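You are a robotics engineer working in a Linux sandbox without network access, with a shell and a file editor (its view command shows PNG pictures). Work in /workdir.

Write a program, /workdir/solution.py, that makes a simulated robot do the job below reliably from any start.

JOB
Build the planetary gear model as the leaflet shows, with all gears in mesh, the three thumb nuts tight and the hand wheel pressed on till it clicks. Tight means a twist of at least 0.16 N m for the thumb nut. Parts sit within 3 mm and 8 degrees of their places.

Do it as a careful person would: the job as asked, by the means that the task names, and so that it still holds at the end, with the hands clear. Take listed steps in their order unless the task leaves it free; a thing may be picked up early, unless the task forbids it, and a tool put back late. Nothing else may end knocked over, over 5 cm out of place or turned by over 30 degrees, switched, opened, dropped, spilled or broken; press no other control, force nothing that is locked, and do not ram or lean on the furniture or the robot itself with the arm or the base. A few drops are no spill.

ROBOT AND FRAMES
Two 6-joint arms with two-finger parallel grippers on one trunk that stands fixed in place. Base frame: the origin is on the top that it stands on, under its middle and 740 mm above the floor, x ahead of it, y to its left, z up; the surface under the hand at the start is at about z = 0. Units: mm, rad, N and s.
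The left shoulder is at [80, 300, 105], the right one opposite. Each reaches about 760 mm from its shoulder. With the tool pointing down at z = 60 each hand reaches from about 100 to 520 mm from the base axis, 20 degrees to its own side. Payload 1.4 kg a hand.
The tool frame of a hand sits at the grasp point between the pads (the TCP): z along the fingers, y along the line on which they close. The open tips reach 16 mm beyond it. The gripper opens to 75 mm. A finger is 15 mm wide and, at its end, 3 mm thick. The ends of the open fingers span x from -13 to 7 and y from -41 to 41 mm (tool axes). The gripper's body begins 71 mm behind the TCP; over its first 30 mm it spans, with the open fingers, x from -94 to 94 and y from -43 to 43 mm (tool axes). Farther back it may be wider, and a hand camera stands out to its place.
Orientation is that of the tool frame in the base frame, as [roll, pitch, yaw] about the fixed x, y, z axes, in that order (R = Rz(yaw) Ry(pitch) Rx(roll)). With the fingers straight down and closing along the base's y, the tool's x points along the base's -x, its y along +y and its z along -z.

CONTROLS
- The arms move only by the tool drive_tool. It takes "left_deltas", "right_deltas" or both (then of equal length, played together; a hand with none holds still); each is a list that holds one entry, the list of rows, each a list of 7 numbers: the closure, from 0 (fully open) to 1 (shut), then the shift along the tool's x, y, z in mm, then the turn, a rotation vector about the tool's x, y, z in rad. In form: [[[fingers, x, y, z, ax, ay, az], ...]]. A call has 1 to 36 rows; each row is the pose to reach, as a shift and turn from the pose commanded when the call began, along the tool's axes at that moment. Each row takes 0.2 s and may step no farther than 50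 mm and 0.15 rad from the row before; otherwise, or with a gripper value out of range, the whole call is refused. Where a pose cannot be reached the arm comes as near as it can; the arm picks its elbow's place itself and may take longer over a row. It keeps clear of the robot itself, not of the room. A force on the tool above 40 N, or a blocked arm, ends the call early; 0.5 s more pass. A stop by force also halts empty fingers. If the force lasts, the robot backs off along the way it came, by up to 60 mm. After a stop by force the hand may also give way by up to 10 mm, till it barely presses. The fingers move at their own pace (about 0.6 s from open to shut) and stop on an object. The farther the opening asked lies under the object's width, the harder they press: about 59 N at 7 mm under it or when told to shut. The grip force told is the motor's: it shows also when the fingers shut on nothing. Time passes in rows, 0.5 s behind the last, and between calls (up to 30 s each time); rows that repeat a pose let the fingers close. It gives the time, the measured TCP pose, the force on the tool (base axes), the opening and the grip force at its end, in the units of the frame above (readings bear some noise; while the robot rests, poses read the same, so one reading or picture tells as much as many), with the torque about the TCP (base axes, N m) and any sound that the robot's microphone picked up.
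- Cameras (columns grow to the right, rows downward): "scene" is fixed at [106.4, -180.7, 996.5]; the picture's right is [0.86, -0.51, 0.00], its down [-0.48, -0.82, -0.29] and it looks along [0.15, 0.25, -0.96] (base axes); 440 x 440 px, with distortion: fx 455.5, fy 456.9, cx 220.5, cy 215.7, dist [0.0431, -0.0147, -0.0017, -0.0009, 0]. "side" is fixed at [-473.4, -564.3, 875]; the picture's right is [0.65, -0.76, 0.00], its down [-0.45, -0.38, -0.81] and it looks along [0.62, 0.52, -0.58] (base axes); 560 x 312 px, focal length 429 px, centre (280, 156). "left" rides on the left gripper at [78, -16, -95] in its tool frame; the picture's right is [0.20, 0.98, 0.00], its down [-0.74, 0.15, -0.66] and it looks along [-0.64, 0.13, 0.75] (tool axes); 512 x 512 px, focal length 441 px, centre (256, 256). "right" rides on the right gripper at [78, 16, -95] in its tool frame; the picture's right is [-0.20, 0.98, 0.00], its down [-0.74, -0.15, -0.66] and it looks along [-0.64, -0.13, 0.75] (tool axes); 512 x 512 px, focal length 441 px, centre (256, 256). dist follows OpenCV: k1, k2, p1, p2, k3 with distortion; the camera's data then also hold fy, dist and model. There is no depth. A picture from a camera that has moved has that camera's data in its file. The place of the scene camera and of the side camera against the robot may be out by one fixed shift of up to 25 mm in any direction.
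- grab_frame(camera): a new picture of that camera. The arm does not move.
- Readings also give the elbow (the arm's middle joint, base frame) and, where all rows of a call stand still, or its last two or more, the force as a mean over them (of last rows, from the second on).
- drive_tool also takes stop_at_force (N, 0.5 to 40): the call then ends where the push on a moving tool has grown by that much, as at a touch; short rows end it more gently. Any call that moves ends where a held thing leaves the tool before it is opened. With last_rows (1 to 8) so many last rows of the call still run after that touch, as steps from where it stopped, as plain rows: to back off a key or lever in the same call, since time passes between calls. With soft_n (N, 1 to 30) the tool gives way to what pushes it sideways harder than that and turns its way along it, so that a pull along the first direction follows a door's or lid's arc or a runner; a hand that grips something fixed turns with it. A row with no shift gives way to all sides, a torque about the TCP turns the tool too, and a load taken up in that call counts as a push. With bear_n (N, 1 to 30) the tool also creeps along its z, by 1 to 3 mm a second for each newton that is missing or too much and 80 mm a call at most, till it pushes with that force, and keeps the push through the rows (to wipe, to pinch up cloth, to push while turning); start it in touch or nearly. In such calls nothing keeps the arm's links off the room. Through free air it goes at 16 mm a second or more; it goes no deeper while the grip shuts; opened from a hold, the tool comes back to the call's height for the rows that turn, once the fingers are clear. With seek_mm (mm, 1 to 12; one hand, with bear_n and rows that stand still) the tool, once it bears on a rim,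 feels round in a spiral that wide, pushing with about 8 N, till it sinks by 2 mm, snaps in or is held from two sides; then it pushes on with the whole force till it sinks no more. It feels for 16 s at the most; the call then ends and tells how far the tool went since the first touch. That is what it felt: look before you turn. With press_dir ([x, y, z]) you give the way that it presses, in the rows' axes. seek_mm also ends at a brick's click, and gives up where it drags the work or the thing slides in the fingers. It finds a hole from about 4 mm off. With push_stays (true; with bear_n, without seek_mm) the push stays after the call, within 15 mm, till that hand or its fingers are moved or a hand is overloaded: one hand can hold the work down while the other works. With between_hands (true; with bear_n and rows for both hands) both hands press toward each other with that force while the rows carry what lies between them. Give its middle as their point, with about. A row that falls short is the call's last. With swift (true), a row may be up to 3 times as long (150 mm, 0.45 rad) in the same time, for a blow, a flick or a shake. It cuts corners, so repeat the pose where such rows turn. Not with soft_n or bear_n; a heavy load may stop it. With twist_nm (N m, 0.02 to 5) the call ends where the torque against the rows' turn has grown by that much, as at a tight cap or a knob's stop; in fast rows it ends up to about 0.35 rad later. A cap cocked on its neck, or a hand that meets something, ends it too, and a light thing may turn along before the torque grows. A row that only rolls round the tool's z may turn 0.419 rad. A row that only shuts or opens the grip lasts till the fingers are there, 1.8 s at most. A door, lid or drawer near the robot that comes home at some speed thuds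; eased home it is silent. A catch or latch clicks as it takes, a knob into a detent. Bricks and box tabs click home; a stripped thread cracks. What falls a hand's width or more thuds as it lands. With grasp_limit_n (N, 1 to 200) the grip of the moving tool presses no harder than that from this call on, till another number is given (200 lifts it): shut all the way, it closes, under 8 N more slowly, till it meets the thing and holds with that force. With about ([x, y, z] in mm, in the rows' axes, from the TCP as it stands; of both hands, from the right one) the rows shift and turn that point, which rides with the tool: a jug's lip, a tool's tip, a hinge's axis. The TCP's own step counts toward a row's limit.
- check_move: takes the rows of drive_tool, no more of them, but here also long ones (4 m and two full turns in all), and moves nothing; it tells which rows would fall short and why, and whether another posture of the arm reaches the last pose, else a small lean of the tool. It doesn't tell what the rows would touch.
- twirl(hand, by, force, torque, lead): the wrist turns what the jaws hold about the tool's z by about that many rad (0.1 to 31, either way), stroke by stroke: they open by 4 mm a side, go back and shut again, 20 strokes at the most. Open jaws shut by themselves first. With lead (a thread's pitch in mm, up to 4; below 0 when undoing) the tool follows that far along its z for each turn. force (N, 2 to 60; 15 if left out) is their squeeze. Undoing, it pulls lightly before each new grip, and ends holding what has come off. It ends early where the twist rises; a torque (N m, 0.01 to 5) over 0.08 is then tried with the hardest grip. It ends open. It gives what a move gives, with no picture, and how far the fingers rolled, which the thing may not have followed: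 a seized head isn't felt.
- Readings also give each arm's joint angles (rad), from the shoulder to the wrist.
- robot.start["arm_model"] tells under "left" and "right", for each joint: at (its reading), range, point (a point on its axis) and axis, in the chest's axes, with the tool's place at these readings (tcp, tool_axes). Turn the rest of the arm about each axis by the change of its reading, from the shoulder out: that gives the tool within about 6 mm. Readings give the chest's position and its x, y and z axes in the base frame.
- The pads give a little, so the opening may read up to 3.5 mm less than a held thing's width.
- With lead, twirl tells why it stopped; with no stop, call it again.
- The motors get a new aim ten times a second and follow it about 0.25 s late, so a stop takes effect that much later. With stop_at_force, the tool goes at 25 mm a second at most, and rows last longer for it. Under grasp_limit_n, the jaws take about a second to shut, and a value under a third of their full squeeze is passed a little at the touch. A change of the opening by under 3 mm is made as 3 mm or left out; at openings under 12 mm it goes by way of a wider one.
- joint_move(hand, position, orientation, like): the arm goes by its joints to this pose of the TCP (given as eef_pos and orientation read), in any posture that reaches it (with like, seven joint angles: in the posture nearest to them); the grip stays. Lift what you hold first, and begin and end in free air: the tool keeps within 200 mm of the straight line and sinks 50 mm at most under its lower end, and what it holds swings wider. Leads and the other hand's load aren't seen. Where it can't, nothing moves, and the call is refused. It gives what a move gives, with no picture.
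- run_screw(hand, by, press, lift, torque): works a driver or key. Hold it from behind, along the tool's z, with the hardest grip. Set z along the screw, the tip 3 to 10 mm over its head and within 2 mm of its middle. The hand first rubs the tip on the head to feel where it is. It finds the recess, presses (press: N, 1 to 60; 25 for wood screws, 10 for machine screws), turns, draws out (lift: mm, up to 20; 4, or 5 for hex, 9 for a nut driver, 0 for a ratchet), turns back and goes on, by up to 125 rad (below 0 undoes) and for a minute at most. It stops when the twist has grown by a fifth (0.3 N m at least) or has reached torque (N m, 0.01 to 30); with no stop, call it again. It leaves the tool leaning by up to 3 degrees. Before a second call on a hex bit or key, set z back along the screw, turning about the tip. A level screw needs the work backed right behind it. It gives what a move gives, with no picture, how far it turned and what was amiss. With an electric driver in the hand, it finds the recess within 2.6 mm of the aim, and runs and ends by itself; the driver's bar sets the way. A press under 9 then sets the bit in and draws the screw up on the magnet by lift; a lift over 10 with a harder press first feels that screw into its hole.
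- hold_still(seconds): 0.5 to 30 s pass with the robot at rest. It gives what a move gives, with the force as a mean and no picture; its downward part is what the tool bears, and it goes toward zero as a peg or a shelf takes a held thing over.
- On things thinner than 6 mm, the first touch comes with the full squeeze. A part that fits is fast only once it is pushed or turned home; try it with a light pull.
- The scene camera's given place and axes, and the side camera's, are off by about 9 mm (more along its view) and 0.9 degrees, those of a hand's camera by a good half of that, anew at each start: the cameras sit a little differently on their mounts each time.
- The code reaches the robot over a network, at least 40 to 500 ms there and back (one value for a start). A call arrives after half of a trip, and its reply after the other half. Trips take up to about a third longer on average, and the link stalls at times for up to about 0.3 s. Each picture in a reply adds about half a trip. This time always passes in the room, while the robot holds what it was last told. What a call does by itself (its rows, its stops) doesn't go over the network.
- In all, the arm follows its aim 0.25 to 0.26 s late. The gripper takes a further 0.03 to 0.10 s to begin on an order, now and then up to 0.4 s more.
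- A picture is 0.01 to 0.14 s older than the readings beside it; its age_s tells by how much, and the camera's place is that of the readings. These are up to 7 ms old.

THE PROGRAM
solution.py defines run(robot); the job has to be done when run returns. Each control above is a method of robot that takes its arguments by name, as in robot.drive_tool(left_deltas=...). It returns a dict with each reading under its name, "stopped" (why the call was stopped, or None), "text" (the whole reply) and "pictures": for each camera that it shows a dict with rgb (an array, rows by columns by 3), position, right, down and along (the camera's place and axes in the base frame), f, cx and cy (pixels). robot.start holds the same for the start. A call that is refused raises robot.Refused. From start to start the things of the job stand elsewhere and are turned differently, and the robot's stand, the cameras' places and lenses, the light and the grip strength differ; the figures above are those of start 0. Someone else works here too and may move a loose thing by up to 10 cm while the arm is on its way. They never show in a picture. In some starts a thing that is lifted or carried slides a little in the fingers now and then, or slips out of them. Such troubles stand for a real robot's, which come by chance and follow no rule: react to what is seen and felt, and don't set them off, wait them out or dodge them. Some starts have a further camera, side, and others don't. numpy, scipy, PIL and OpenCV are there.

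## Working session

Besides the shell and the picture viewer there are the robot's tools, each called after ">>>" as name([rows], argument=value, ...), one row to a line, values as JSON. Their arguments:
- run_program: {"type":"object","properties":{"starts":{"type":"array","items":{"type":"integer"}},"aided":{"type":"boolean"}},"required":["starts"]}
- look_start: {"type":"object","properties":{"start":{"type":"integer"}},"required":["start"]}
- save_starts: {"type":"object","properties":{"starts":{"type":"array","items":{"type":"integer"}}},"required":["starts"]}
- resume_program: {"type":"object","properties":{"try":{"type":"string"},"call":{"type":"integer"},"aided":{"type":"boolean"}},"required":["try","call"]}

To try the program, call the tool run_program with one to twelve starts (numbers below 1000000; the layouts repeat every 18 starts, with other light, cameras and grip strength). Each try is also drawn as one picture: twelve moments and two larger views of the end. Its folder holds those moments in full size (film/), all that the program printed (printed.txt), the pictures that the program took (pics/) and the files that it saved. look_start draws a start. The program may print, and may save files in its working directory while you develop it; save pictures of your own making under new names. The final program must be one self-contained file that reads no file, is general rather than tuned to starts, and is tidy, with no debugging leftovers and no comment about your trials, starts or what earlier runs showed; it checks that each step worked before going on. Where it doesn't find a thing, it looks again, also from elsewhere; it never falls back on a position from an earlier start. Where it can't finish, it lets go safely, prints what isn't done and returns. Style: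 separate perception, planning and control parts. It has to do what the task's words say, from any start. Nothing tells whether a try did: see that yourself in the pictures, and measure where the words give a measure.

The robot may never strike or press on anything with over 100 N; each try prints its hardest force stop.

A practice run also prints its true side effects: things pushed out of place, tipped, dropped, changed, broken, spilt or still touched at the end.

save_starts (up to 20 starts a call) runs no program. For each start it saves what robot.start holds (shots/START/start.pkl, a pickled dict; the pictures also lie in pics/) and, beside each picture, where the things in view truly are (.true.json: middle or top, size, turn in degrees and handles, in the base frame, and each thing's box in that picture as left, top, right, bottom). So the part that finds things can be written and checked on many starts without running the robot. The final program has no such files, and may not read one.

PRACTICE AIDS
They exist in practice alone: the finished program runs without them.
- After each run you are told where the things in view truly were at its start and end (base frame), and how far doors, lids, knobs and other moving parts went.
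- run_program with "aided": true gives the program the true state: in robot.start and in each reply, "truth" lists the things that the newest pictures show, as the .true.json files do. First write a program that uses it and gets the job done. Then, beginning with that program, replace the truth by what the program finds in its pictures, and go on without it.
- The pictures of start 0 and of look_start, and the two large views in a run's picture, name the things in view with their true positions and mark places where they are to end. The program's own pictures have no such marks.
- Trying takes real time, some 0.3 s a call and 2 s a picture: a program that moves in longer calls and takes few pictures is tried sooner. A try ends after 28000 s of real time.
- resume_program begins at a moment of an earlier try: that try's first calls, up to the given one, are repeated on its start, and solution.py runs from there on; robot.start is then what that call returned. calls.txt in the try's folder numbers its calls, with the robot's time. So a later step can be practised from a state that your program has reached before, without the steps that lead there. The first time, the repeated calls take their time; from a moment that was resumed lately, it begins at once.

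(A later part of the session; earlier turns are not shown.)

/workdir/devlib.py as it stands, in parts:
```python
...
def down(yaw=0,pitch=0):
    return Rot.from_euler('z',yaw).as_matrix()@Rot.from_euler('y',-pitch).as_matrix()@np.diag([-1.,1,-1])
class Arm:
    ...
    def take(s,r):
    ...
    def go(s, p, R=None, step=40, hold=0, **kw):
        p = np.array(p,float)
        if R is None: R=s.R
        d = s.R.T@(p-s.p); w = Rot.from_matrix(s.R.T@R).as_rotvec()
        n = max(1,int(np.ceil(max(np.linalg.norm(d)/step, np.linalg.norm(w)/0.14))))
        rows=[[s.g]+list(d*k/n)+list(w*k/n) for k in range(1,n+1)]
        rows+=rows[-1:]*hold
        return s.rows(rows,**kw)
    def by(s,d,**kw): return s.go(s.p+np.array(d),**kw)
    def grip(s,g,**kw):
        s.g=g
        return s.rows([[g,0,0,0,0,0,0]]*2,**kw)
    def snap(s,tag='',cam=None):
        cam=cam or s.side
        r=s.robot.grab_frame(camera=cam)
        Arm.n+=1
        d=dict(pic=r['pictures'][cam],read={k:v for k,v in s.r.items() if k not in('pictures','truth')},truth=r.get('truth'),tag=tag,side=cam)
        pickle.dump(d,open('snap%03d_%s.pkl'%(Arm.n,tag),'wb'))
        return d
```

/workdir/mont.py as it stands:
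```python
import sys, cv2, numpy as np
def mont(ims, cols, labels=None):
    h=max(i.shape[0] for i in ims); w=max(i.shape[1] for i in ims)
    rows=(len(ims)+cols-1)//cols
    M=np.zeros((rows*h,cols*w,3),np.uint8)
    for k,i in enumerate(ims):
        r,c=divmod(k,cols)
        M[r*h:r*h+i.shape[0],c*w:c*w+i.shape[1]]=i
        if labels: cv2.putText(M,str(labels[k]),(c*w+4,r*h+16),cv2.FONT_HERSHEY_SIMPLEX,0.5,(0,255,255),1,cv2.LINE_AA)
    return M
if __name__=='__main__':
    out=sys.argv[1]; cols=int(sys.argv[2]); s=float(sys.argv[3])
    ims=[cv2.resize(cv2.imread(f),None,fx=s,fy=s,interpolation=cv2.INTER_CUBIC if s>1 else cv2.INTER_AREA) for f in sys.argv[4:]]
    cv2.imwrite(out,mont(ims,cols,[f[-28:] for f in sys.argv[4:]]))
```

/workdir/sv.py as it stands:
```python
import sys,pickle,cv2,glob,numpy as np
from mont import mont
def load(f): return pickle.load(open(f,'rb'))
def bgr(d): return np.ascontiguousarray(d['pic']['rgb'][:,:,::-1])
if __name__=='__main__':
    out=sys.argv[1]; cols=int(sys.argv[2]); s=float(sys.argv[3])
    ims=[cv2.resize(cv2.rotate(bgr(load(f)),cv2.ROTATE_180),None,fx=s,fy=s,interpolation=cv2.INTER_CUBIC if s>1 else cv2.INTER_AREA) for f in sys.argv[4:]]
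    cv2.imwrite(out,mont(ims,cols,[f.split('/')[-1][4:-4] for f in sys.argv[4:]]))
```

View /workdir/view/a.png

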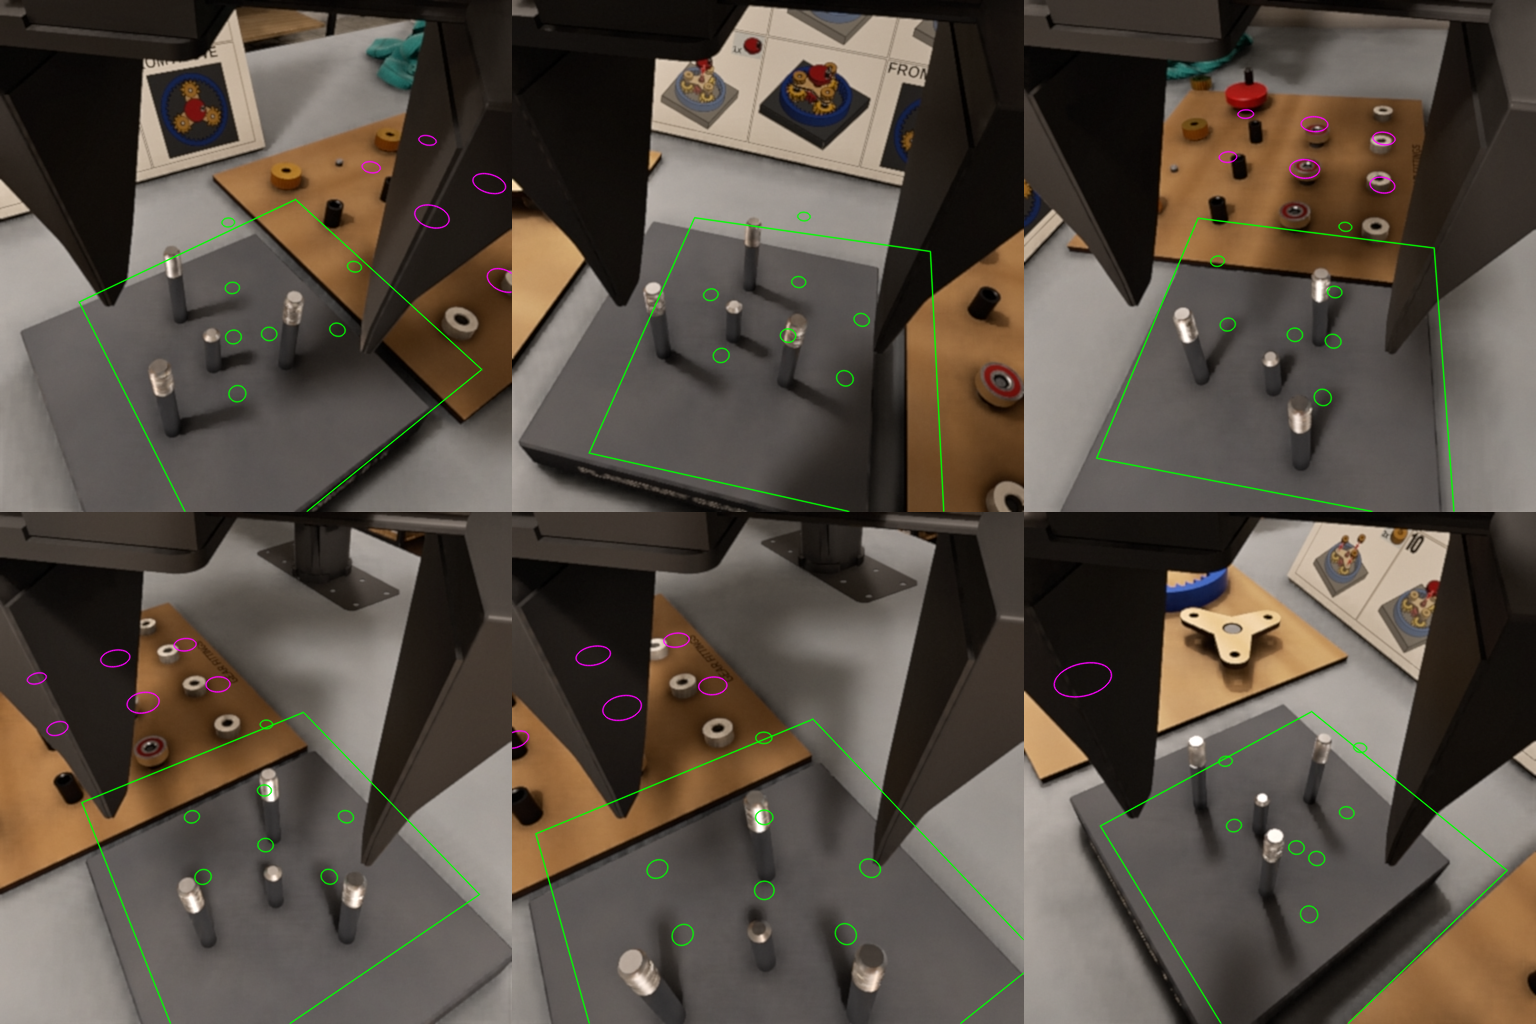

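```bash
cd /workdir; cat > fit1.py <<'E'
import numpy as np, cv2, sys, glob, pickle
from sv import *
from scipy.optimize import least_squares
from scipy.spatial.transform import Rotation as Rot
np.set_printoptions(precision=2, suppress=True, linewidth=200)
L={1:((0,0),dict(At=(171,251),Af=(181,317),Bt=(160,368),Bf=(171,430),Ct=(294,297),Cf=(286,363),Ot=(211,333),Of=(214,367),pm=(255,235),pp=(21,332),mm=(428,409))),
2:((512,0),dict(Af=(659,350),Bt=(604,441),Ct=(803,331),Cf=(794,412),Ot=(693,376),Of=(699,418),pm=(759,241),mm=(983,474))),
3:((512,0),dict(At=(753,221),Af=(750,287),Bt=(653,289),Bf=(663,353),Ct=(798,320),Cf=(786,382),Ot=(734,304),Of=(733,338),pp=(653,222),pm=(878,268),mp=(519,441))),
4:((0,512),dict(At=(222,747),Af=(220,828),Bt=(76,842),Bf=(102,920),Ct=(276,890),Cf=(263,958),Ot=(194,859),Of=(196,899))),
5:((1024,0),dict(At=(1183,313),Af=(1201,379),Bt=(1300,405),Bf=(1302,463),Ct=(1321,274),Cf=(1319,341),Ot=(1270,356),Of=(1273,391),mm=(1426,291))),
7:((0,512),dict(At=(187,886),Af=(208,941),Bt=(355,881),Bf=(346,937),Ct=(268,774),Cf=(272,838),Ot=(273,871),Of=(275,902),mm=(314,752),pm=(86,862))),
8:((512,512),dict(At=(632,964),Bt=(871,957),Ct=(755,799),Cf=(765,875),Ot=(759,927),Of=(765,964),mm=(821,762),pm=(529,904))),
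9:((1024,512),dict(At=(1324,738),Af=(1310,799),Bt=(1196,741),Bf=(1202,806),Ct=(1275,835),Cf=(1267,891),Ot=(1262,797),Of=(1260,830),pp=(1284,705),mp=(1070,799),pm=(1448,863)))}
def model(g):
    r,h,hc=g; M={}
    for n,a in zip('ABC',(0,120,240)):
        p=r*np.array([np.cos(np.radians(a)),np.sin(np.radians(a)),0]); M[n+'f']=p; M[n+'t']=p+[0,0,h]
    M['Of']=np.zeros(3); M['Ot']=np.array([0,0,hc])
    for n,s in (('pp',(1,1)),('pm',(1,-1)),('mp',(-1,1)),('mm',(-1,-1))): M[n]=np.array([75*s[0],75*s[1],0.])
    return M
D={k:load(glob.glob('runs/003_start5/snap%03d*'%k)[0]) for k in L}
def cam(d): p=d['pic']; return np.stack([p['right'],p['down'],p['along']],1),p['position']
def res(x):
    M=model(x[:3]); out=[]
    for i,k in enumerate(L):
        R,t=cam(D[k]); e=x[3+6*i:9+6*i]; R=Rot.from_rotvec(e[:3]).as_matrix()@R; t=t+e[3:]
        for n,uv in L[k][1].items():
            c=R.T@(M[n]+[324,37,76-x[1]]-t); out+=list(256+441*c[:2]/c[2]-(511-(np.array(uv)-L[k][0])))
    return np.array(out)
s=least_squares(res,np.r_[36,52,26,np.zeros(6*len(L))],loss='soft_l1')
print(s.x[:3],np.std(s.fun))
P={}
for i,k in enumerate(L):
    e=s.x[3+6*i:9+6*i]; R,t=cam(D[k]); rd=D[k]['read']; tcp=np.array(rd['left_eef_pos']); Rt=Rot.from_euler('xyz',rd['left_orientation']).as_matrix()
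    dR=Rot.from_rotvec(e[:3]).as_matrix()
    P[k]=(dR@R,t+e[3:])
    print(k,'rot',np.degrees(e[:3]),'in tool',np.degrees(Rt.T@e[:3]),'cam',e[3:],'tcp',t+e[3:]+dR@(tcp-t)-tcp,rd['left_joint angles'])
pickle.dump(P,open('p1.pkl','wb'))
E
python3 fit1.py
```

```text
[36.65 51.7  29.08] 0.8478763884554776
1 rot [-4.48 -3.78  0.35] in tool [ 0.41 -5.85 -0.34] cam [-15.9  -17.31  -4.4 ] tcp [ -9.63 -23.98   3.99] [0.785, 0.414, 0.0, 1.307, 1.424, 1.569, -0.016]
2 rot [-4.41 -4.06  0.31] in tool [ 0.16 -5.99 -0.32] cam [-16.69 -17.74  -5.61] tcp [-10.06 -24.29   3.11] [0.784, 0.586, 0.0, 1.166, 1.388, 1.573, -0.016]
3 rot [-3.79 -4.38  0.67] in tool [ 3.78 -4.39 -0.69] cam [-10.8  -16.65  -1.34] tcp [ -3.92 -21.77   4.08] [0.777, 0.403, 0.0, 1.316, 1.426, 1.574, 0.775]
4 rot [-3.23 -4.76  0.57] in tool [ 3.24 -4.75 -0.58] cam [ -8.67 -15.74  -1.69] tcp [ -1.2  -20.09   4.38] [0.705, 0.529, 0.0, 1.255, 1.356, 1.573, 0.709]
5 rot [-4.5  -3.35  0.61] in tool [-3.49 -4.39 -0.61] cam [-18.31 -14.68  -4.98] tcp [-12.1  -21.65   2.54] [0.789, 0.41, 0.0, 1.311, 1.424, 1.569, -0.813]
7 rot [-4.68 -2.79  0.32] in tool [-5.2  -1.61 -0.32] cam [-20.72 -10.12   1.99] tcp [-15.79 -17.89   6.16] [0.794, 0.391, 0.0, 1.337, 1.417, 1.573, -1.508]
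8 rot [-4.66 -2.58  0.26] in tool [-5.04 -1.74 -0.24] cam [-20.91  -9.66   1.13] tcp [-16.43 -17.33   5.42] [0.899, 0.412, 0.0, 1.429, 1.302, 1.569, -1.407]
9 rot [-2.82 -4.14  0.67] in tool [ 4.83 -1.34 -0.67] cam [ -7.08 -14.5    5.67] tcp [ -0.97 -18.51   6.6 ] [0.775, 0.391, 0.0, 1.337, 1.408, 1.571, 1.478]
```

```bash
cd /workdir; cat > kin0.py <<'E'
import numpy as np, pickle, glob
from scipy.spatial.transform import Rotation as Rot
np.set_printoptions(precision=3, suppress=True, linewidth=200)
def fk(m,q,upto=None):
    R=np.eye(3); t=np.zeros(3); ax=[];pt=[]
    for j in (0,1,3,4,5,6):
        a=np.array(m['axis'][j]); a=a/np.linalg.norm(a); p=np.array(m['point'][j])
        ax.append(R@a); pt.append(R@p+t)
        Rj=Rot.from_rotvec(a*(q[j]-m['at'][j])).as_matrix()
        t=t+R@(p-Rj@p); R=R@Rj
    return R@np.array(m['tool_axes']).T, R@np.array(m['tcp'])+t, np.array(ax), np.array(pt)
if __name__=='__main__':
    for s in (0,5,9):
      st=pickle.load(open(f'shots/{s}/start.pkl','rb'))
      for side in('left','right'):
        R,t,ax,pt=fk(st['arm_model'][side],[0,0,0,np.pi/2,np.pi/2,np.pi/2,0])
        print(s,side,R.ravel(),t,pt.ravel(), ax.ravel() if s==0 else '')
    st=pickle.load(open('shots/5/start.pkl','rb'))
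    for f in sorted(glob.glob('runs/003_start5/snap*.pkl'))[::2]:
        d=pickle.load(open(f,'rb')); s=d['side']; r=d['read']; pic=d['pic']
        R,t,_,_=fk(st['arm_model'][s],r[s+'_joint angles'])
        Rr=Rot.from_euler('xyz',r[s+'_orientation']).as_matrix(); p=np.array(r[s+'_eef_pos'])
        print(s,t+[0,0,105]-p,Rot.from_matrix(R.T@Rr).as_rotvec(),Rr.T@(pic['position']-p),Rr.T@pic['right'],Rr.T@pic['along'],pic['f'],pic['age_s'])
E
python3 kin0.py
```

```text
0 left [-1.  0.  0.  0.  1. -0. -0. -0. -1.] [280.995 299.969  83.74 ] [ 60.    300.    -40.9    80.    299.994   0.     79.924 300.023 264.05  324.927 300.009 324.051 364.425 299.997 250.081 324.984 300.01  214.748] [ 0.  0. -1.  0.  1.  0.  0.  1.  0.  0.  1.  0.  1. -0.  0. -0.  0.  1.]
0 right [-1.  0. -0. -0.  1.  0.  0.  0. -1.] [ 280.933 -299.982   83.749] [  60.    -300.     -40.9     80.    -299.942   -0.      79.96  -299.974  264.084  324.983 -299.998  324.074  364.406 -299.981  250.018  324.979 -299.978  214.771] [ 0.  0.  1. -0.  1.  0. -0.  1. -0. -0.  1. -0. -1. -0.  0. -0.  0. -1.]
5 left [-1. -0.  0. -0.  1.  0. -0.  0. -1.] [280.978 300.029  83.72 ] [ 60.    300.    -40.9    80.    299.998   0.     80.022 299.943 264.008 325.001 299.969 324.049 364.509 299.961 250.059 325.008 299.977 214.748] 
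5 right [-1. -0.  0. -0.  1.  0. -0.  0. -1.] [ 280.96  -299.94    83.777] [  60.    -300.     -40.9     80.    -299.987    0.      79.983 -299.976  264.015  324.99  -299.97   324.033  364.497 -299.945  250.013  325.012 -299.985  214.729] 
9 left [-1. -0. -0. -0.  1.  0.  0.  0. -1.] [280.946 300.028  83.733] [ 60.    300.    -40.9    80.    300.008   0.     80.033 300.    264.024 325.    299.963 324.07  364.468 299.98  250.029 324.965 299.984 214.765] 
9 right [-1. -0.  0. -0.  1.  0. -0.  0. -1.] [ 280.983 -300.047   83.756] [  60.    -300.     -40.9     80.    -299.994    0.      79.995 -300.014  264.028  324.984 -299.996  324.077  364.476 -299.983  250.112  325.028 -299.965  214.776] 
left [ 0.379  0.422 -0.376] [-0.    -0.001  0.001] [ 78.859 -15.852 -94.617] [0.204 0.979 0.001] [-0.643  0.133  0.754] 441.0 0.112
left [0.04  0.335 0.037] [-0.001 -0.     0.002] [ 78.345 -15.053 -94.586] [0.204 0.979 0.001] [-0.643  0.133  0.754] 441.0 0.108
left [-0.339  0.013 -0.352] [-0.002 -0.001 -0.   ] [ 78.719 -16.983 -94.773] [0.202 0.979 0.001] [-0.643  0.132  0.755] 441.0 0.102
left [0.288 0.187 0.508] [ 0.    -0.002  0.001] [ 78.396 -17.17  -94.561] [0.203 0.979 0.   ] [-0.642  0.133  0.755] 441.0 0.114
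left [-0.17  -0.261  0.061] [ 0.     0.001 -0.001] [ 78.143 -14.882 -94.518] [ 0.203  0.979 -0.001] [-0.644  0.134  0.754] 441.0 0.111
left [-0.367  0.081  0.325] [-0.    -0.    -0.002] [ 79.054 -15.865 -94.381] [ 0.202  0.979 -0.   ] [-0.643  0.133  0.754] 441.0 0.125
left [-0.531 -0.08   0.325] [-0. -0. -0.] [ 79.051 -16.007 -94.281] [ 0.203  0.979 -0.   ] [-0.643  0.134  0.754] 441.0 0.119
left [-0.111  0.339  0.425] [-0.    -0.     0.003] [ 79.063 -16.114 -94.38 ] [ 0.204  0.979 -0.   ] [-0.642  0.134  0.755] 441.0 0.119
left [ 0.157 -0.342 -0.057] [ 0.     0.001 -0.   ] [ 78.831 -16.301 -94.321] [ 0.202  0.979 -0.001] [-0.644  0.133  0.754] 441.0 0.101
left [ 0.216 -0.02   0.001] [ 0.001 -0.    -0.   ] [ 78.887 -16.374 -94.47 ] [0.203 0.979 0.   ] [-0.643  0.133  0.754] 441.0 0.129
left [-0.435  0.016 -0.118] [-0.002 -0.     0.001] [ 78.673 -16.19  -94.226] [0.202 0.979 0.   ] [-0.643  0.133  0.754] 441.0 0.107
left [ 0.188  0.273 -0.305] [ 0.001 -0.     0.001] [ 78.367 -15.124 -94.175] [0.203 0.979 0.001] [-0.643  0.133  0.754] 441.0 0.116
right [-0.137  0.335 -0.227] [-0.    -0.002  0.   ] [ 77.622  15.535 -94.636] [-0.203  0.979  0.001] [-0.642 -0.134  0.755] 441.0 0.132
right [0.025 0.385 0.056] [0.002 0.    0.001] [ 78.148  15.108 -94.001] [-0.2    0.98  -0.001] [-0.643 -0.13   0.754] 441.0 0.102
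right [-0.058  0.289 -0.496] [ 0. -0.  0.] [ 77.893  15.535 -94.368] [-0.203  0.979  0.001] [-0.643 -0.133  0.754] 441.0 0.108
right [ 0.15  -0.041  0.424] [-0.     0.002 -0.001] [ 77.928  15.575 -94.56 ] [-0.204  0.979  0.   ] [-0.643 -0.134  0.754] 441.0 0.121
right [-0.194  0.061  0.109] [-0.     0.001  0.001] [ 78.285  15.394 -94.674] [-0.202  0.979 -0.001] [-0.644 -0.132  0.754] 441.0 0.121
```

```bash
cd /workdir; cat >> devlib.py <<'E'

def rotv(w):
    t=np.linalg.norm(w)
    if t<1e-12: return np.eye(3)
    k=np.asarray(w)/t; K=np.array([[0,-k[2],k[1]],[k[2],0,-k[0]],[-k[1],k[0],0]])
    return np.eye(3)+np.sin(t)*K+(1-np.cos(t))*K@K
def logv(R): return Rot.from_matrix(R).as_rotvec()
J6=[0,1,3,4,5,6]
class Kin:
    def __init__(s,start,side):
        m=start['arm_model'][side]; s.side=side
        s.at=np.array(m['at'])[J6]; s.ax=np.array(m['axis'])[J6]; s.ax/=np.linalg.norm(s.ax,axis=1)[:,None]
        s.pt=np.array(m['point'])[J6]+[0,0,105]; s.tcp=np.array(m['tcp'])+[0,0,105]
        s.R0=Rot.from_matrix(np.array(m['tool_axes']).T).as_matrix(); s.rng=np.array(m['range'])[J6]
    def fk(s,q):
        R=np.eye(3); t=np.zeros(3); ax=[];pt=[]
        for j in range(6):
            a=s.ax[j]; p=s.pt[j]; ax.append(R@a); pt.append(R@p+t)
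            Rj=rotv(a*(q[j]-s.at[j])); t=t+R@(p-Rj@p); R=R@Rj
        return R@s.R0,R@s.tcp+t,np.array(ax),np.array(pt)
    def ik(s,p,R,q=None):
        if q is None:
            q=np.array([0,.3,1.6,1.2,np.pi/2,0]); w=p-44*R[:,0]-166*R[:,2]-s.pt[0]
            q[0]=np.arctan2(w[1],w[0])*s.ax[0][2]
            q[5]=(np.arctan2(-R[1,0],-R[0,0])-np.arctan2(w[1],w[0])+np.pi)%(2*np.pi)-np.pi
            q[5]*=-s.ax[0][2]
        q=np.array(q,float)
        for i in range(40):
            Rc,pc,ax,pt=s.fk(q); e=np.r_[(p-pc)/200,logv(R@Rc.T)]
            if np.abs(e).max()<1e-6: return q
            J=np.vstack([np.cross(ax,pc-pt).T/200,ax.T]); d=np.linalg.solve(J.T@J+1e-6*np.eye(6),J.T@e)
            q+=d*min(1,0.5/np.abs(d).max())
    def ok(s,p,R,m=0.05):
        q=s.ik(p,R)
        return q is not None and (q>s.rng[:,0]+m).all() and (q<s.rng[:,1]-m).all() and q[2]>0.55
E
cat > solution.py <<'E'
import sys; sys.path.insert(0,'/workdir')
from devlib import *
def run(robot):
    rng=np.random.default_rng(1)
    base=np.array(robot.start['truth'][0]['centre']); base[2]=30
    pickle.dump({k:v for k,v in robot.start.items() if k!='pictures'},open('start.pkl','wb'))
    for side,sg in (('left',1),('right',-1)):
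        A=Arm(robot,side); K=Kin(robot.start,side); home=(A.p.copy(),A.R.copy())
        cp=np.array([78,-16*sg,-95]); cd=np.array([-.42,.087*sg,.9]); cd/=np.linalg.norm(cd)
        n=0; tries=0
        while n<28 and tries<20000:
            tries+=1
            vert=n%2==0
            R=down(rng.uniform(-2.6,1)*sg,0 if vert else rng.uniform(-.4,.4))@rotv(np.array([0 if vert else rng.uniform(-.3,.3),0,0]))
            aim=base+[rng.normal()*15,rng.normal()*15,0]
            c=aim-R@cd*rng.uniform(190,380); p=c-R@cp
            if p[2]<118 or not(150<p[0]<430) or p[1]*sg<-120 or np.linalg.norm(logv(A.R.T@R))>1.5: continue
            w=logv(A.R.T@R)
            if not all(K.ok(A.p+(p-A.p)*u,A.R@rotv(w*u)) for u in (1,.8,.6,.4,.2)): continue
            A.go(p,R,hold=1); A.snap('cal'); n+=1
        print(side,n,tries)
        A.go([A.p[0]*.5+150,A.p[1]*.5+100*sg,125],down(-0.4*sg)); A.go([300,300*sg,125],down(0))
E
```

```text
(no output)
```

>>> run_program(starts=[5,7,8,2,13,3], aided=true)

```text
start 5: the program ran to its end; ended at 169 s after 116 calls; force stops 0; side effects: none; picture: runs/004_start5/film.png
truly, at the start (base frame, mm): slate gear base middle [324.0, 37.0, 38.0], turned -90.0 degrees; gear spacer middle [280.0, -105.0, 10.0], turned -90.0 degrees; gear spacer middle [280.0, -165.0, 10.0], turned -90.0 degrees; gear spacer middle [280.0, -225.0, 10.0], turned -90.0 degrees; gear spacer middle [280.0, -285.0, 10.0], turned -90.0 degrees; planet bearing middle [338.0, -105.0, 18.0], turned -90.0 degrees; planet gear middle [292.0, 393.0, 12.0], turned -90.0 degrees; pillar sleeve middle [396.0, -105.0, 15.0], turned -90.0 degrees; planet bearing middle [338.0, -165.0, 18.0], turned -90.0 degrees; planet gear middle [292.0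, 321.0, 12.0], turned -90.0 degrees; pillar sleeve middle [396.0, -165.0, 15.0], turned -90.0 degrees; planet bearing middle [338.0, -225.0, 18.0], turned -90.0 degrees; planet gear middle [292.0, 249.0, 12.0], turned -90.0 degrees; pillar sleeve middle [396.0, -225.0, 15.0], turned -90.0 degrees; sun gear middle [151.0, 302.0, 23.0], turned 6.0 degrees; ring gear middle [420.0, 343.0, 16.0], turned -90.0 degrees
truly, at the end (base frame, mm): slate gear base middle [324.0, 37.0, 38.0], turned -90.0 degrees; gear spacer middle [280.0, -105.0, 10.0], turned -90.0 degrees; gear spacer middle [280.0, -165.0, 10.0], turned -90.0 degrees; gear spacer middle [280.0, -225.0, 10.0], turned -90.0 degrees; gear spacer middle [280.0, -285.0, 10.0], turned -90.0 degrees; planet bearing middle [338.0, -105.0, 18.0], turned -90.0 degrees; planet gear middle [292.0, 393.0, 12.0], turned -90.0 degrees; pillar sleeve middle [396.0, -105.0, 15.0], turned -90.0 degrees; planet bearing middle [338.0, -165.0, 18.0], turned -90.0 degrees; planet gear middle [292.0, 321.0, 12.0], turned -90.0 degrees; pillar sleeve middle [396.0, -165.0, 15.0], turned -90.0 degrees; planet bearing middle [338.0, -225.0, 18.0], turned -90.0 degrees; planet gear middle [292.0, 249.0, 12.0], turned -90.0 degrees; pillar sleeve middle [396.0, -225.0, 15.0], turned -90.0 degrees; sun gear middle [151.0, 302.0, 23.0], turned 6.0 degrees; ring gear middle [420.0, 343.0, 16.0], turned -90.0 degrees
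left 28 299
right 28 8072

start 7: the program ran to its end; ended at 101 s after 60 calls; force stops 0; side effects: none; picture: runs/004_start7/film.png
truly, at the start (base frame, mm): slate gear base middle [261.0, 139.0, 38.0], turned -89.0 degrees; gear spacer middle [286.0, -227.0, 10.0], turned 63.0 degrees; gear spacer middle [230.0, -65.0, 10.0], turned -90.0 degrees; gear spacer middle [230.0, -125.0, 10.0], turned -90.0 degrees; gear spacer middle [242.0, -227.0, 10.0], turned -168.0 degrees; planet bearing middle [288.0, -5.0, 18.0], turned -90.0 degrees; planet gear middle [244.0, 492.0, 12.0], turned -89.0 degrees; pillar sleeve middle [346.0, -5.0, 15.0], turned -90.0 degrees; planet bearing middle [288.0, -65.0, 18.0], turned -90.0 degrees; planet gear middle [244.0, 420.0, 12.0], turned -89.0 degrees; pillar sleeve middle [346.0, -65.0, 15.0], turned -90.0 degrees; planet bearing middle [288.0, -125.0, 18.0], turned -90.0 degrees; planet gear middle [245.0, 348.0, 12.0], turned -89.0 degrees; pillar sleeve middle [346.0, -125.0, 15.0], turned -90.0 degrees; sun gear middle [245.0, 276.0, 29.0], turned -89.0 degrees; ring gear middle [372.0, 443.0, 16.0], turned -89.0 degrees
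truly, at the end (base frame, mm): slate gear base middle [261.0, 139.0, 38.0], turned -89.0 degrees; gear spacer middle [286.0, -227.0, 10.0], turned 63.0 degrees; gear spacer middle [230.0, -65.0, 10.0], turned -90.0 degrees; gear spacer middle [230.0, -125.0, 10.0], turned -90.0 degrees; gear spacer middle [242.0, -227.0, 10.0], turned -168.0 degrees; planet bearing middle [288.0, -5.0, 18.0], turned -90.0 degrees; planet gear middle [244.0, 492.0, 12.0], turned -89.0 degrees; pillar sleeve middle [346.0, -5.0, 15.0], turned -90.0 degrees; planet bearing middle [288.0, -65.0, 18.0], turned -90.0 degrees; planet gear middle [244.0, 420.0, 12.0], turned -89.0 degrees; pillar sleeve middle [346.0, -65.0, 15.0], turned -90.0 degrees; planet bearing middle [288.0, -125.0, 18.0], turned -90.0 degrees; planet gear middle [245.0, 348.0, 12.0], turned -89.0 degrees; pillar sleeve middle [346.0, -125.0, 15.0], turned -90.0 degrees; sun gear middle [245.0, 276.0, 29.0], turned -89.0 degrees; ring gear middle [372.0, 443.0, 16.0], turned -89.0 degrees
left 28 124
right 0 20000

start 8: the program ran to its end; ended at 153 s after 76 calls; force stops 0; side effects: none; picture: runs/004_start8/film.png
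truly, at the start (base frame, mm): slate gear base middle [333.0, -54.0, 38.0], turned -81.0 degrees; gear spacer middle [280.0, -205.0, 10.0], turned -90.0 degrees; gear spacer middle [280.0, -265.0, 10.0], turned -90.0 degrees; gear spacer middle [280.0, -325.0, 10.0], turned -90.0 degrees; gear spacer middle [193.0, -377.0, 4.0], turned -37.0 degrees; planet bearing middle [338.0, -205.0, 18.0], turned -90.0 degrees; planet gear middle [292.0, 293.0, 12.0], turned -90.0 degrees; pillar sleeve middle [396.0, -205.0, 15.0], turned -90.0 degrees; planet bearing middle [338.0, -265.0, 18.0], turned -90.0 degrees; planet gear middle [292.0, 221.0, 12.0], turned -90.0 degrees; pillar sleeve middle [396.0, -265.0, 15.0], turned -90.0 degrees; planet bearing middle [338.0, -325.0, 18.0], turned -90.0 degrees; planet gear middle [292.0, 149.0, 12.0], turned -90.0 degrees; pillar sleeve middle [396.0, -325.0, 15.0], turned -90.0 degrees; sun gear middle [129.0, 120.0, 23.0], turned -84.0 degrees; ring gear middle [420.0, 243.0, 16.0], turned -90.0 degrees
truly, at the end (base frame, mm): slate gear base middle [333.0, -54.0, 38.0], turned -81.0 degrees; gear spacer middle [280.0, -205.0, 10.0], turned -90.0 degrees; gear spacer middle [280.0, -265.0, 10.0], turned -90.0 degrees; gear spacer middle [280.0, -325.0, 10.0], turned -90.0 degrees; gear spacer middle [193.0, -377.0, 4.0], turned -37.0 degrees; planet bearing middle [338.0, -205.0, 18.0], turned -90.0 degrees; planet gear middle [292.0, 293.0, 12.0], turned -90.0 degrees; pillar sleeve middle [396.0, -205.0, 15.0], turned -90.0 degrees; planet bearing middle [338.0, -265.0, 18.0], turned -90.0 degrees; planet gear middle [292.0, 221.0, 12.0], turned -90.0 degrees; pillar sleeve middle [396.0, -265.0, 15.0], turned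 -90.0 degrees; planet bearing middle [338.0, -325.0, 18.0], turned -90.0 degrees; planet gear middle [292.0, 149.0, 12.0], turned -90.0 degrees; pillar sleeve middle [396.0, -325.0, 15.0], turned -90.0 degrees; sun gear middle [129.0, 120.0, 23.0], turned -84.0 degrees; ring gear middle [420.0, 243.0, 16.0], turned -90.0 degrees
left 8 20000
right 28 312

start 2: the program ran to its end; ended at 132 s after 64 calls; force stops 0; side effects: none; picture: runs/004_start2/film.png
truly, at the start (base frame, mm): slate gear base middle [333.0, 55.0, 38.0], turned -89.0 degrees; gear spacer middle [280.0, -105.0, 10.0], turned -90.0 degrees; gear spacer middle [280.0, -165.0, 10.0], turned -90.0 degrees; gear spacer middle [280.0, -225.0, 10.0], turned -90.0 degrees; gear spacer middle [194.0, -216.0, 4.0], turned 109.0 degrees; planet bearing middle [338.0, -105.0, 18.0], turned -90.0 degrees; planet gear middle [292.0, 393.0, 12.0], turned -90.0 degrees; pillar sleeve middle [347.0, -371.0, 9.0], turned 65.0 degrees; planet bearing middle [338.0, -165.0, 18.0], turned -90.0 degrees; planet gear middle [292.0, 321.0, 12.0], turned -90.0 degrees; pillar sleeve middle [396.0, -165.0, 15.0], turned -90.0 degrees; planet bearing middle [338.0, -225.0, 18.0], turned -90.0 degrees; planet gear middle [361.0, 232.0, 12.0], turned 88.0 degrees; pillar sleeve middle [396.0, -225.0, 15.0], turned -90.0 degrees; sun gear middle [163.0, 220.0, 23.0], turned -45.0 degrees; ring gear middle [423.0, 374.0, 16.0], turned 125.0 degrees
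truly, at the end (base frame, mm): slate gear base middle [333.0, 55.0, 38.0], turned -89.0 degrees; gear spacer middle [280.0, -105.0, 10.0], turned -90.0 degrees; gear spacer middle [280.0, -165.0, 10.0], turned -90.0 degrees; gear spacer middle [280.0, -225.0, 10.0], turned -90.0 degrees; gear spacer middle [194.0, -216.0, 4.0], turned 109.0 degrees; planet bearing middle [338.0, -105.0, 18.0], turned -90.0 degrees; planet gear middle [292.0, 393.0, 12.0], turned -90.0 degrees; pillar sleeve middle [347.0, -371.0, 9.0], turned 65.0 degrees; planet bearing middle [338.0, -165.0, 18.0], turned -90.0 degrees; planet gear middle [292.0, 321.0, 12.0], turned -90.0 degrees; pillar sleeve middle [396.0, -165.0, 15.0], turned -90.0 degrees; planet bearing middle [338.0, -225.0, 18.0], turned -90.0 degrees; planet gear middle [361.0, 232.0, 12.0], turned 88.0 degrees; pillar sleeve middle [396.0, -225.0, 15.0], turned -90.0 degrees; sun gear middle [163.0, 220.0, 23.0], turned -45.0 degrees; ring gear middle [423.0, 374.0, 16.0], turned 125.0 degrees
left 28 256
right 2 20000

start 13: the program ran to its end; ended at 233 s after 116 calls; force stops 0; side effects: none; picture: runs/004_start13/film.png
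truly, at the start (base frame, mm): slate gear base middle [317.0, 53.0, 38.0], turned -91.0 degrees; gear spacer middle [280.0, -105.0, 10.0], turned -90.0 degrees; gear spacer middle [280.0, -165.0, 10.0], turned -90.0 degrees; gear spacer middle [280.0, -225.0, 10.0], turned -90.0 degrees; gear spacer middle [189.0, -355.0, 4.0], turned -5.0 degrees; planet bearing middle [338.0, -105.0, 18.0], turned -90.0 degrees; planet gear middle [292.0, 393.0, 12.0], turned -90.0 degrees; pillar sleeve middle [396.0, -105.0, 15.0], turned -90.0 degrees; planet bearing middle [338.0, -165.0, 18.0], turned -90.0 degrees; planet gear middle [292.0, 321.0, 12.0], turned -90.0 degrees; pillar sleeve middle [396.0, -165.0, 15.0], turned -90.0 degrees; planet bearing middle [338.0, -225.0, 18.0], turned -90.0 degrees; planet gear middle [292.0, 249.0, 12.0], turned -90.0 degrees; pillar sleeve middle [396.0, -225.0, 15.0], turned -90.0 degrees; sun gear middle [292.0, 177.0, 29.0], turned -90.0 degrees; ring gear middle [497.0, 365.0, 16.0], turned -141.0 degrees
truly, at the end (base frame, mm): slate gear base middle [317.0, 53.0, 38.0], turned -91.0 degrees; gear spacer middle [280.0, -105.0, 10.0], turned -90.0 degrees; gear spacer middle [280.0, -165.0, 10.0], turned -90.0 degrees; gear spacer middle [280.0, -225.0, 10.0], turned -90.0 degrees; gear spacer middle [189.0, -355.0, 4.0], turned -5.0 degrees; planet bearing middle [338.0, -105.0, 18.0], turned -90.0 degrees; planet gear middle [292.0, 393.0, 12.0], turned -90.0 degrees; pillar sleeve middle [396.0, -105.0, 15.0], turned -90.0 degrees; planet bearing middle [338.0, -165.0, 18.0], turned -90.0 degrees; planet gear middle [292.0, 321.0, 12.0], turned -90.0 degrees; pillar sleeve middle [396.0, -165.0, 15.0], turned -90.0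 degrees; planet bearing middle [338.0, -225.0, 18.0], turned -90.0 degrees; planet gear middle [292.0, 249.0, 12.0], turned -90.0 degrees; pillar sleeve middle [396.0, -225.0, 15.0], turned -90.0 degrees; sun gear middle [292.0, 177.0, 29.0], turned -90.0 degrees; ring gear middle [497.0, 365.0, 16.0], turned -141.0 degrees
left 28 228
right 28 15239

start 3: the program ran to its end; ended at 169 s after 116 calls; force stops 0; side effects: none; picture: runs/004_start3/film.png
truly, at the start (base frame, mm): slate gear base middle [315.0, 44.0, 38.0], turned -80.0 degrees; gear spacer middle [280.0, -105.0, 10.0], turned -90.0 degrees; gear spacer middle [280.0, -165.0, 10.0], turned -90.0 degrees; gear spacer middle [280.0, -225.0, 10.0], turned -90.0 degrees; gear spacer middle [255.0, -327.0, 10.0], turned -40.0 degrees; planet bearing middle [338.0, -105.0, 18.0], turned -90.0 degrees; pillar sleeve middle [396.0, -105.0, 15.0], turned -90.0 degrees; planet bearing middle [338.0, -165.0, 18.0], turned -90.0 degrees; planet gear middle [292.0, 321.0, 12.0], turned -90.0 degrees; pillar sleeve middle [396.0, -165.0, 15.0], turned -90.0 degrees; planet bearing middle [338.0, -225.0, 18.0], turned -90.0 degrees; planet gear middle [369.0, 234.0, 12.0], turned -106.0 degrees; pillar sleeve middle [396.0, -225.0, 15.0], turned -90.0 degrees; sun gear middle [197.0, 223.0, 23.0], turned 90.0 degrees; ring gear middle [420.0, 343.0, 16.0], turned -90.0 degrees; gear bridge middle [425.0, 207.0, 23.0], turned -90.0 degrees
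truly, at the end (base frame, mm): slate gear base middle [315.0, 44.0, 38.0], turned -80.0 degrees; gear spacer middle [280.0, -105.0, 10.0], turned -90.0 degrees; gear spacer middle [280.0, -165.0, 10.0], turned -90.0 degrees; gear spacer middle [280.0, -225.0, 10.0], turned -90.0 degrees; gear spacer middle [255.0, -327.0, 10.0], turned -40.0 degrees; planet bearing middle [338.0, -105.0, 18.0], turned -90.0 degrees; planet gear middle [292.0, 393.0, 12.0], turned -90.0 degrees; pillar sleeve middle [396.0, -105.0, 15.0], turned -90.0 degrees; planet bearing middle [338.0, -165.0, 18.0], turned -90.0 degrees; planet gear middle [292.0, 321.0, 12.0], turned -90.0 degrees; pillar sleeve middle [396.0, -165.0, 15.0], turned -90.0 degrees; planet bearing middle [338.0, -225.0, 18.0], turned -90.0 degrees; planet gear middle [369.0, 234.0, 12.0], turned -106.0 degrees; pillar sleeve middle [396.0, -225.0, 15.0], turned -90.0 degrees; sun gear middle [197.0, 223.0, 23.0], turned 90.0 degrees; ring gear middle [420.0, 343.0, 16.0], turned -90.0 degrees
left 28 255
right 28 6381
```

```bash
cd /workdir; ls runs; grep -h . runs/00[4-9]*/printed.txt | cut -c1-200 | head -40
```

```text
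002_start5
003_start5
004_start13
004_start2
004_start3
004_start5
004_start7
004_start8
left 28 228
right 28 15239
left 28 256
right 2 20000
left 28 255
right 28 6381
left 28 299
right 28 8072
left 28 124
right 0 20000
left 8 20000
right 28 312
```

```bash
cd /workdir; python3 sv.py view/a.png 5 0.62 runs/004_start7/snap00[1-5]*.pkl runs/004_start8/snap01[1-5]*.pkl runs/004_start2/snap00[1-5]*.pkl runs/004_start13/snap03[1-5]*.pkl;  python3 - <<'E'
import cv2
from sv import *
ims=[]
for f,b in (('runs/003_start5/snap004_base.pkl',(40,210,320,490)),('runs/003_start5/snap008_base.pkl',(100,232,380,512))):
    im=cv2.rotate(bgr(load(f)),cv2.ROTATE_180)[b[1]:b[3],b[0]:b[2]]
    ims.append(cv2.resize(im,None,fx=2.8,fy=2.8,interpolation=cv2.INTER_CUBIC))
cv2.imwrite('view/b.png',mont(ims,2))
E
```

```text
(no output)
```

View /workdir/view/a.png

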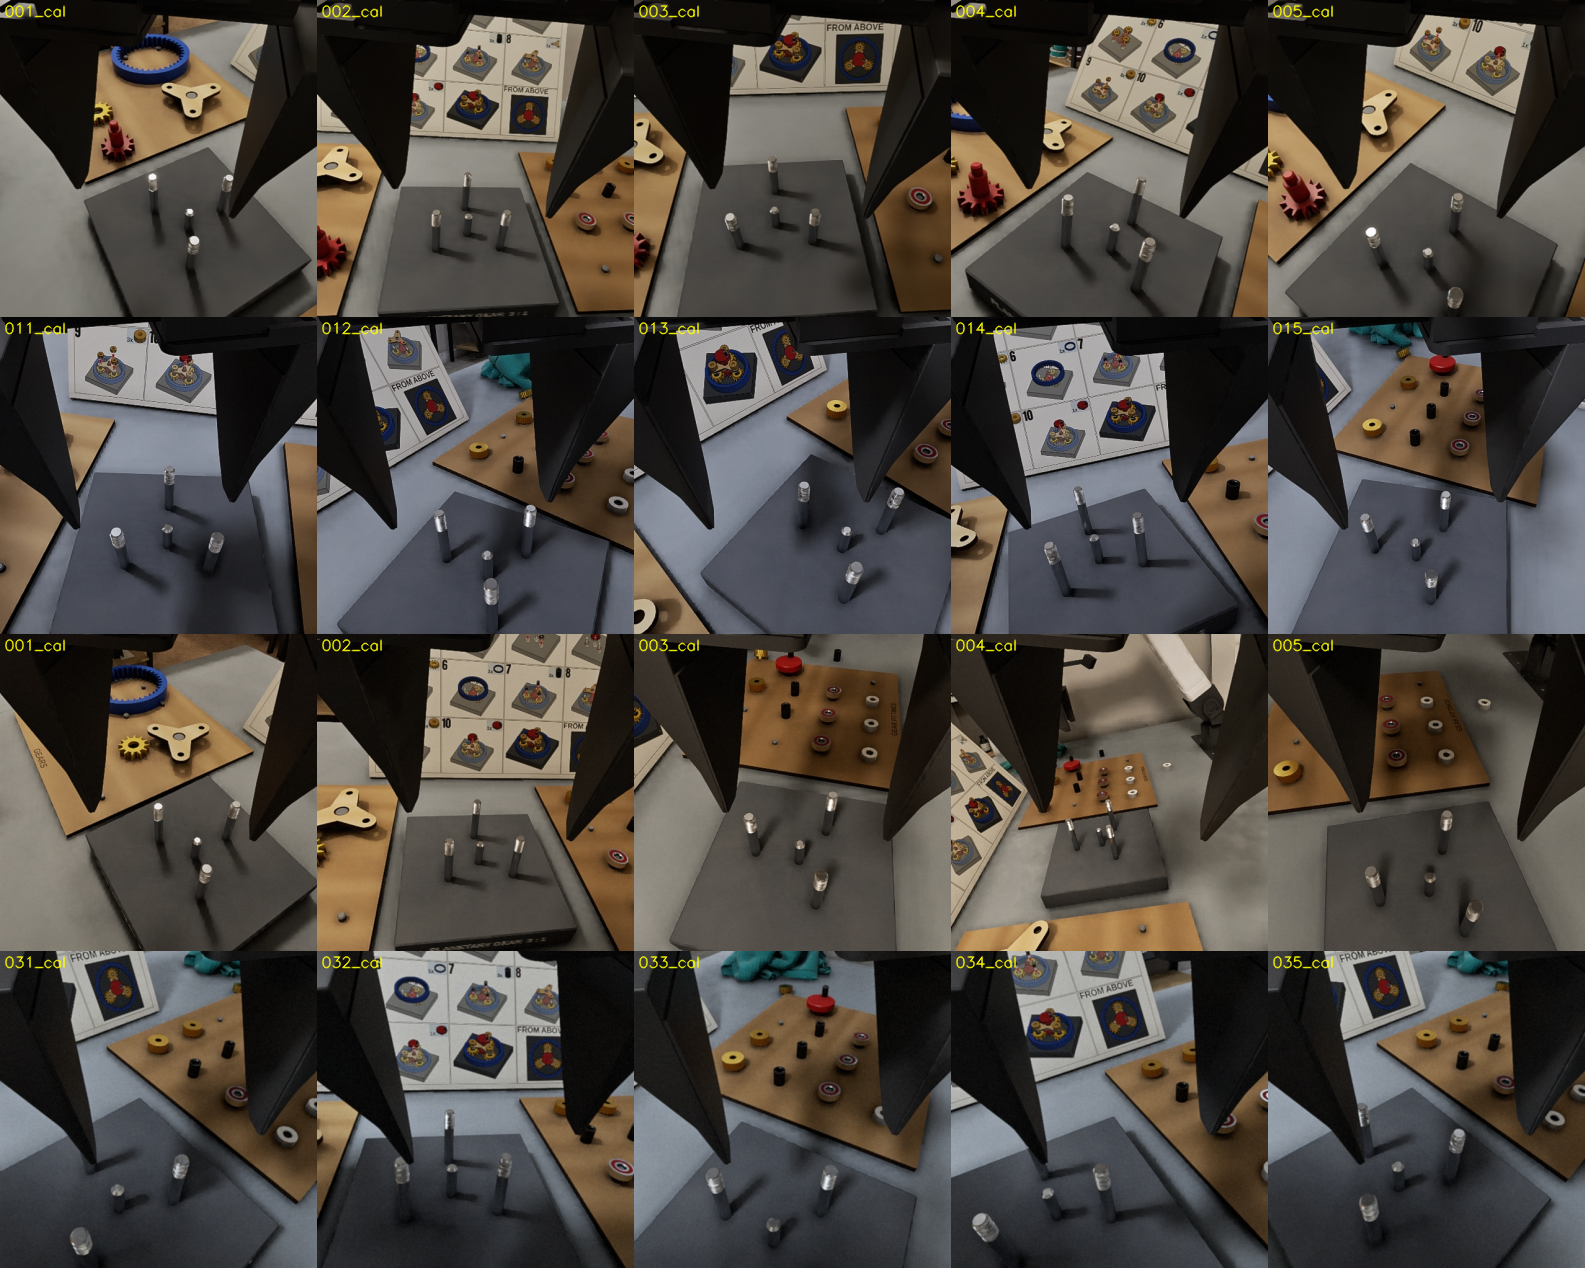

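View /workdir/view/b.png

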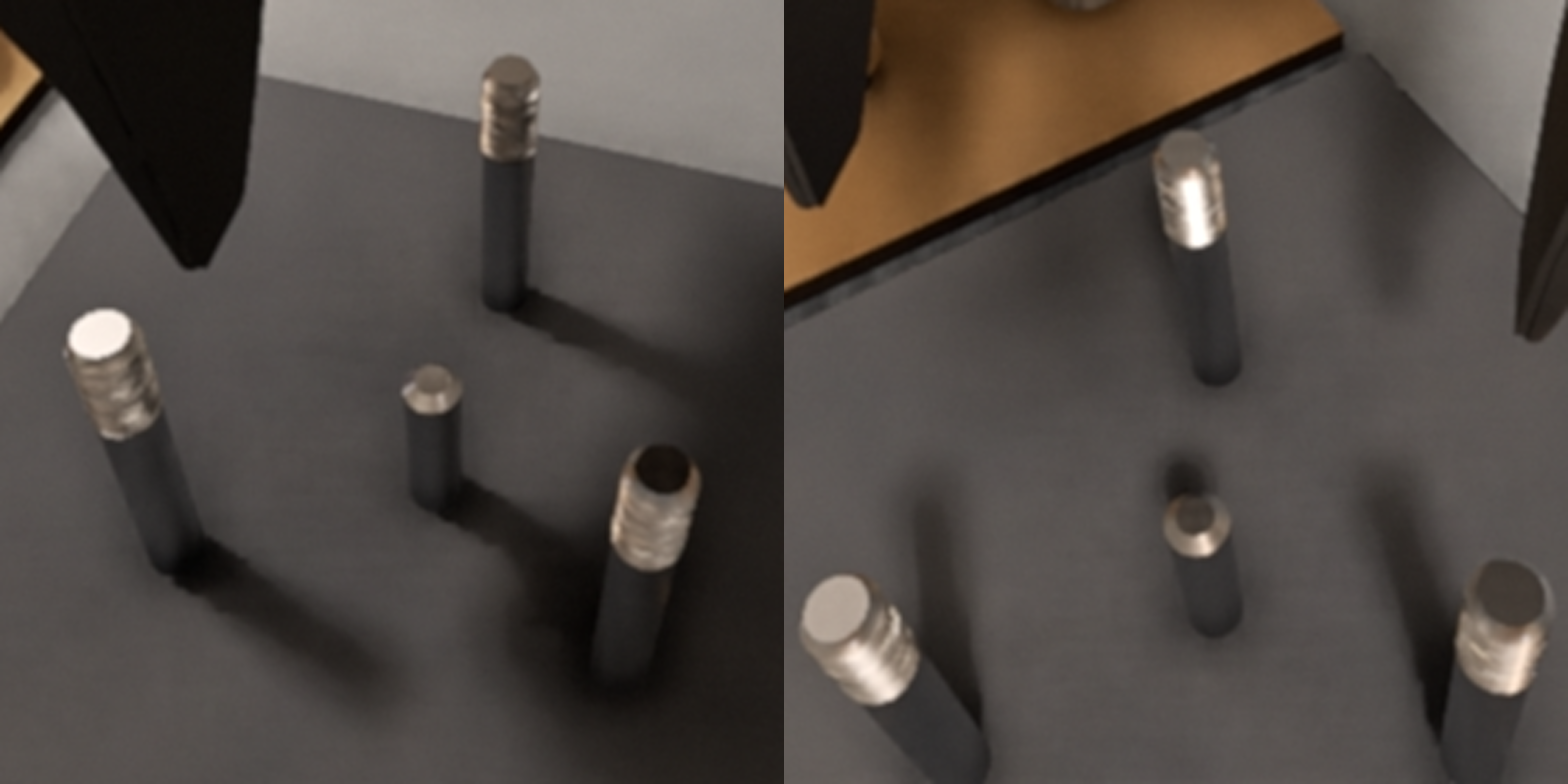

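```bash
cd /workdir; cat > solution.py <<'E'
import sys; sys.path.insert(0,'/workdir')
from devlib import *
def run(robot):
    pickle.dump({k:v for k,v in robot.start.items() if k!='pictures'},open('start.pkl','wb'))
    L=Arm(robot,'left'); R=Arm(robot,'right')
    L.go([200,100,110],down(-1.6)); R.go([200,-150,110],down(1.2))
    R.go([200,-170,110],down(1.2,0.3))
    for A in (L,):
        for g in (0,.3,.6,.8,1):
            A.grip(g); A.grip(g); A.snap('f%d'%A.w)
    L.grip(.6)
    L.go([230,60,110],down(-1.0)); 
    R.go([200,-120,130],down(1.3,0.75))
    for yaw in (-1.5,-0.7,0,0.6):
        L.go([230,60,115],down(yaw)); R.take(L.r); R.snap('other')
    L.go([230,160,115],down(-1.5)); L.go([230,300,115],down(0))
    R.go([200,-100,110],down(1.6))
    for A in (R,):
        for g in (0,.3,.6,.8,1):
            A.grip(g); A.grip(g); A.snap('f%d'%A.w)
    R.go([200,-300,110],down(0))
    t=[t for t in robot.start['truth'] if t['name']=='sun gear'][0]['centre']
    L.grip(0)
    for yaw,pitch in ((0,0),(-.6,.45),(-1.5,0),(0.3,.5)):
        L.go([t[0],t[1],100],down(yaw,pitch));L.go([t[0]+10,t[1]+5,80],down(yaw,pitch),hold=1); L.snap('sun'); L.by([0,0,20])
E
```

```text
(no output)
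```

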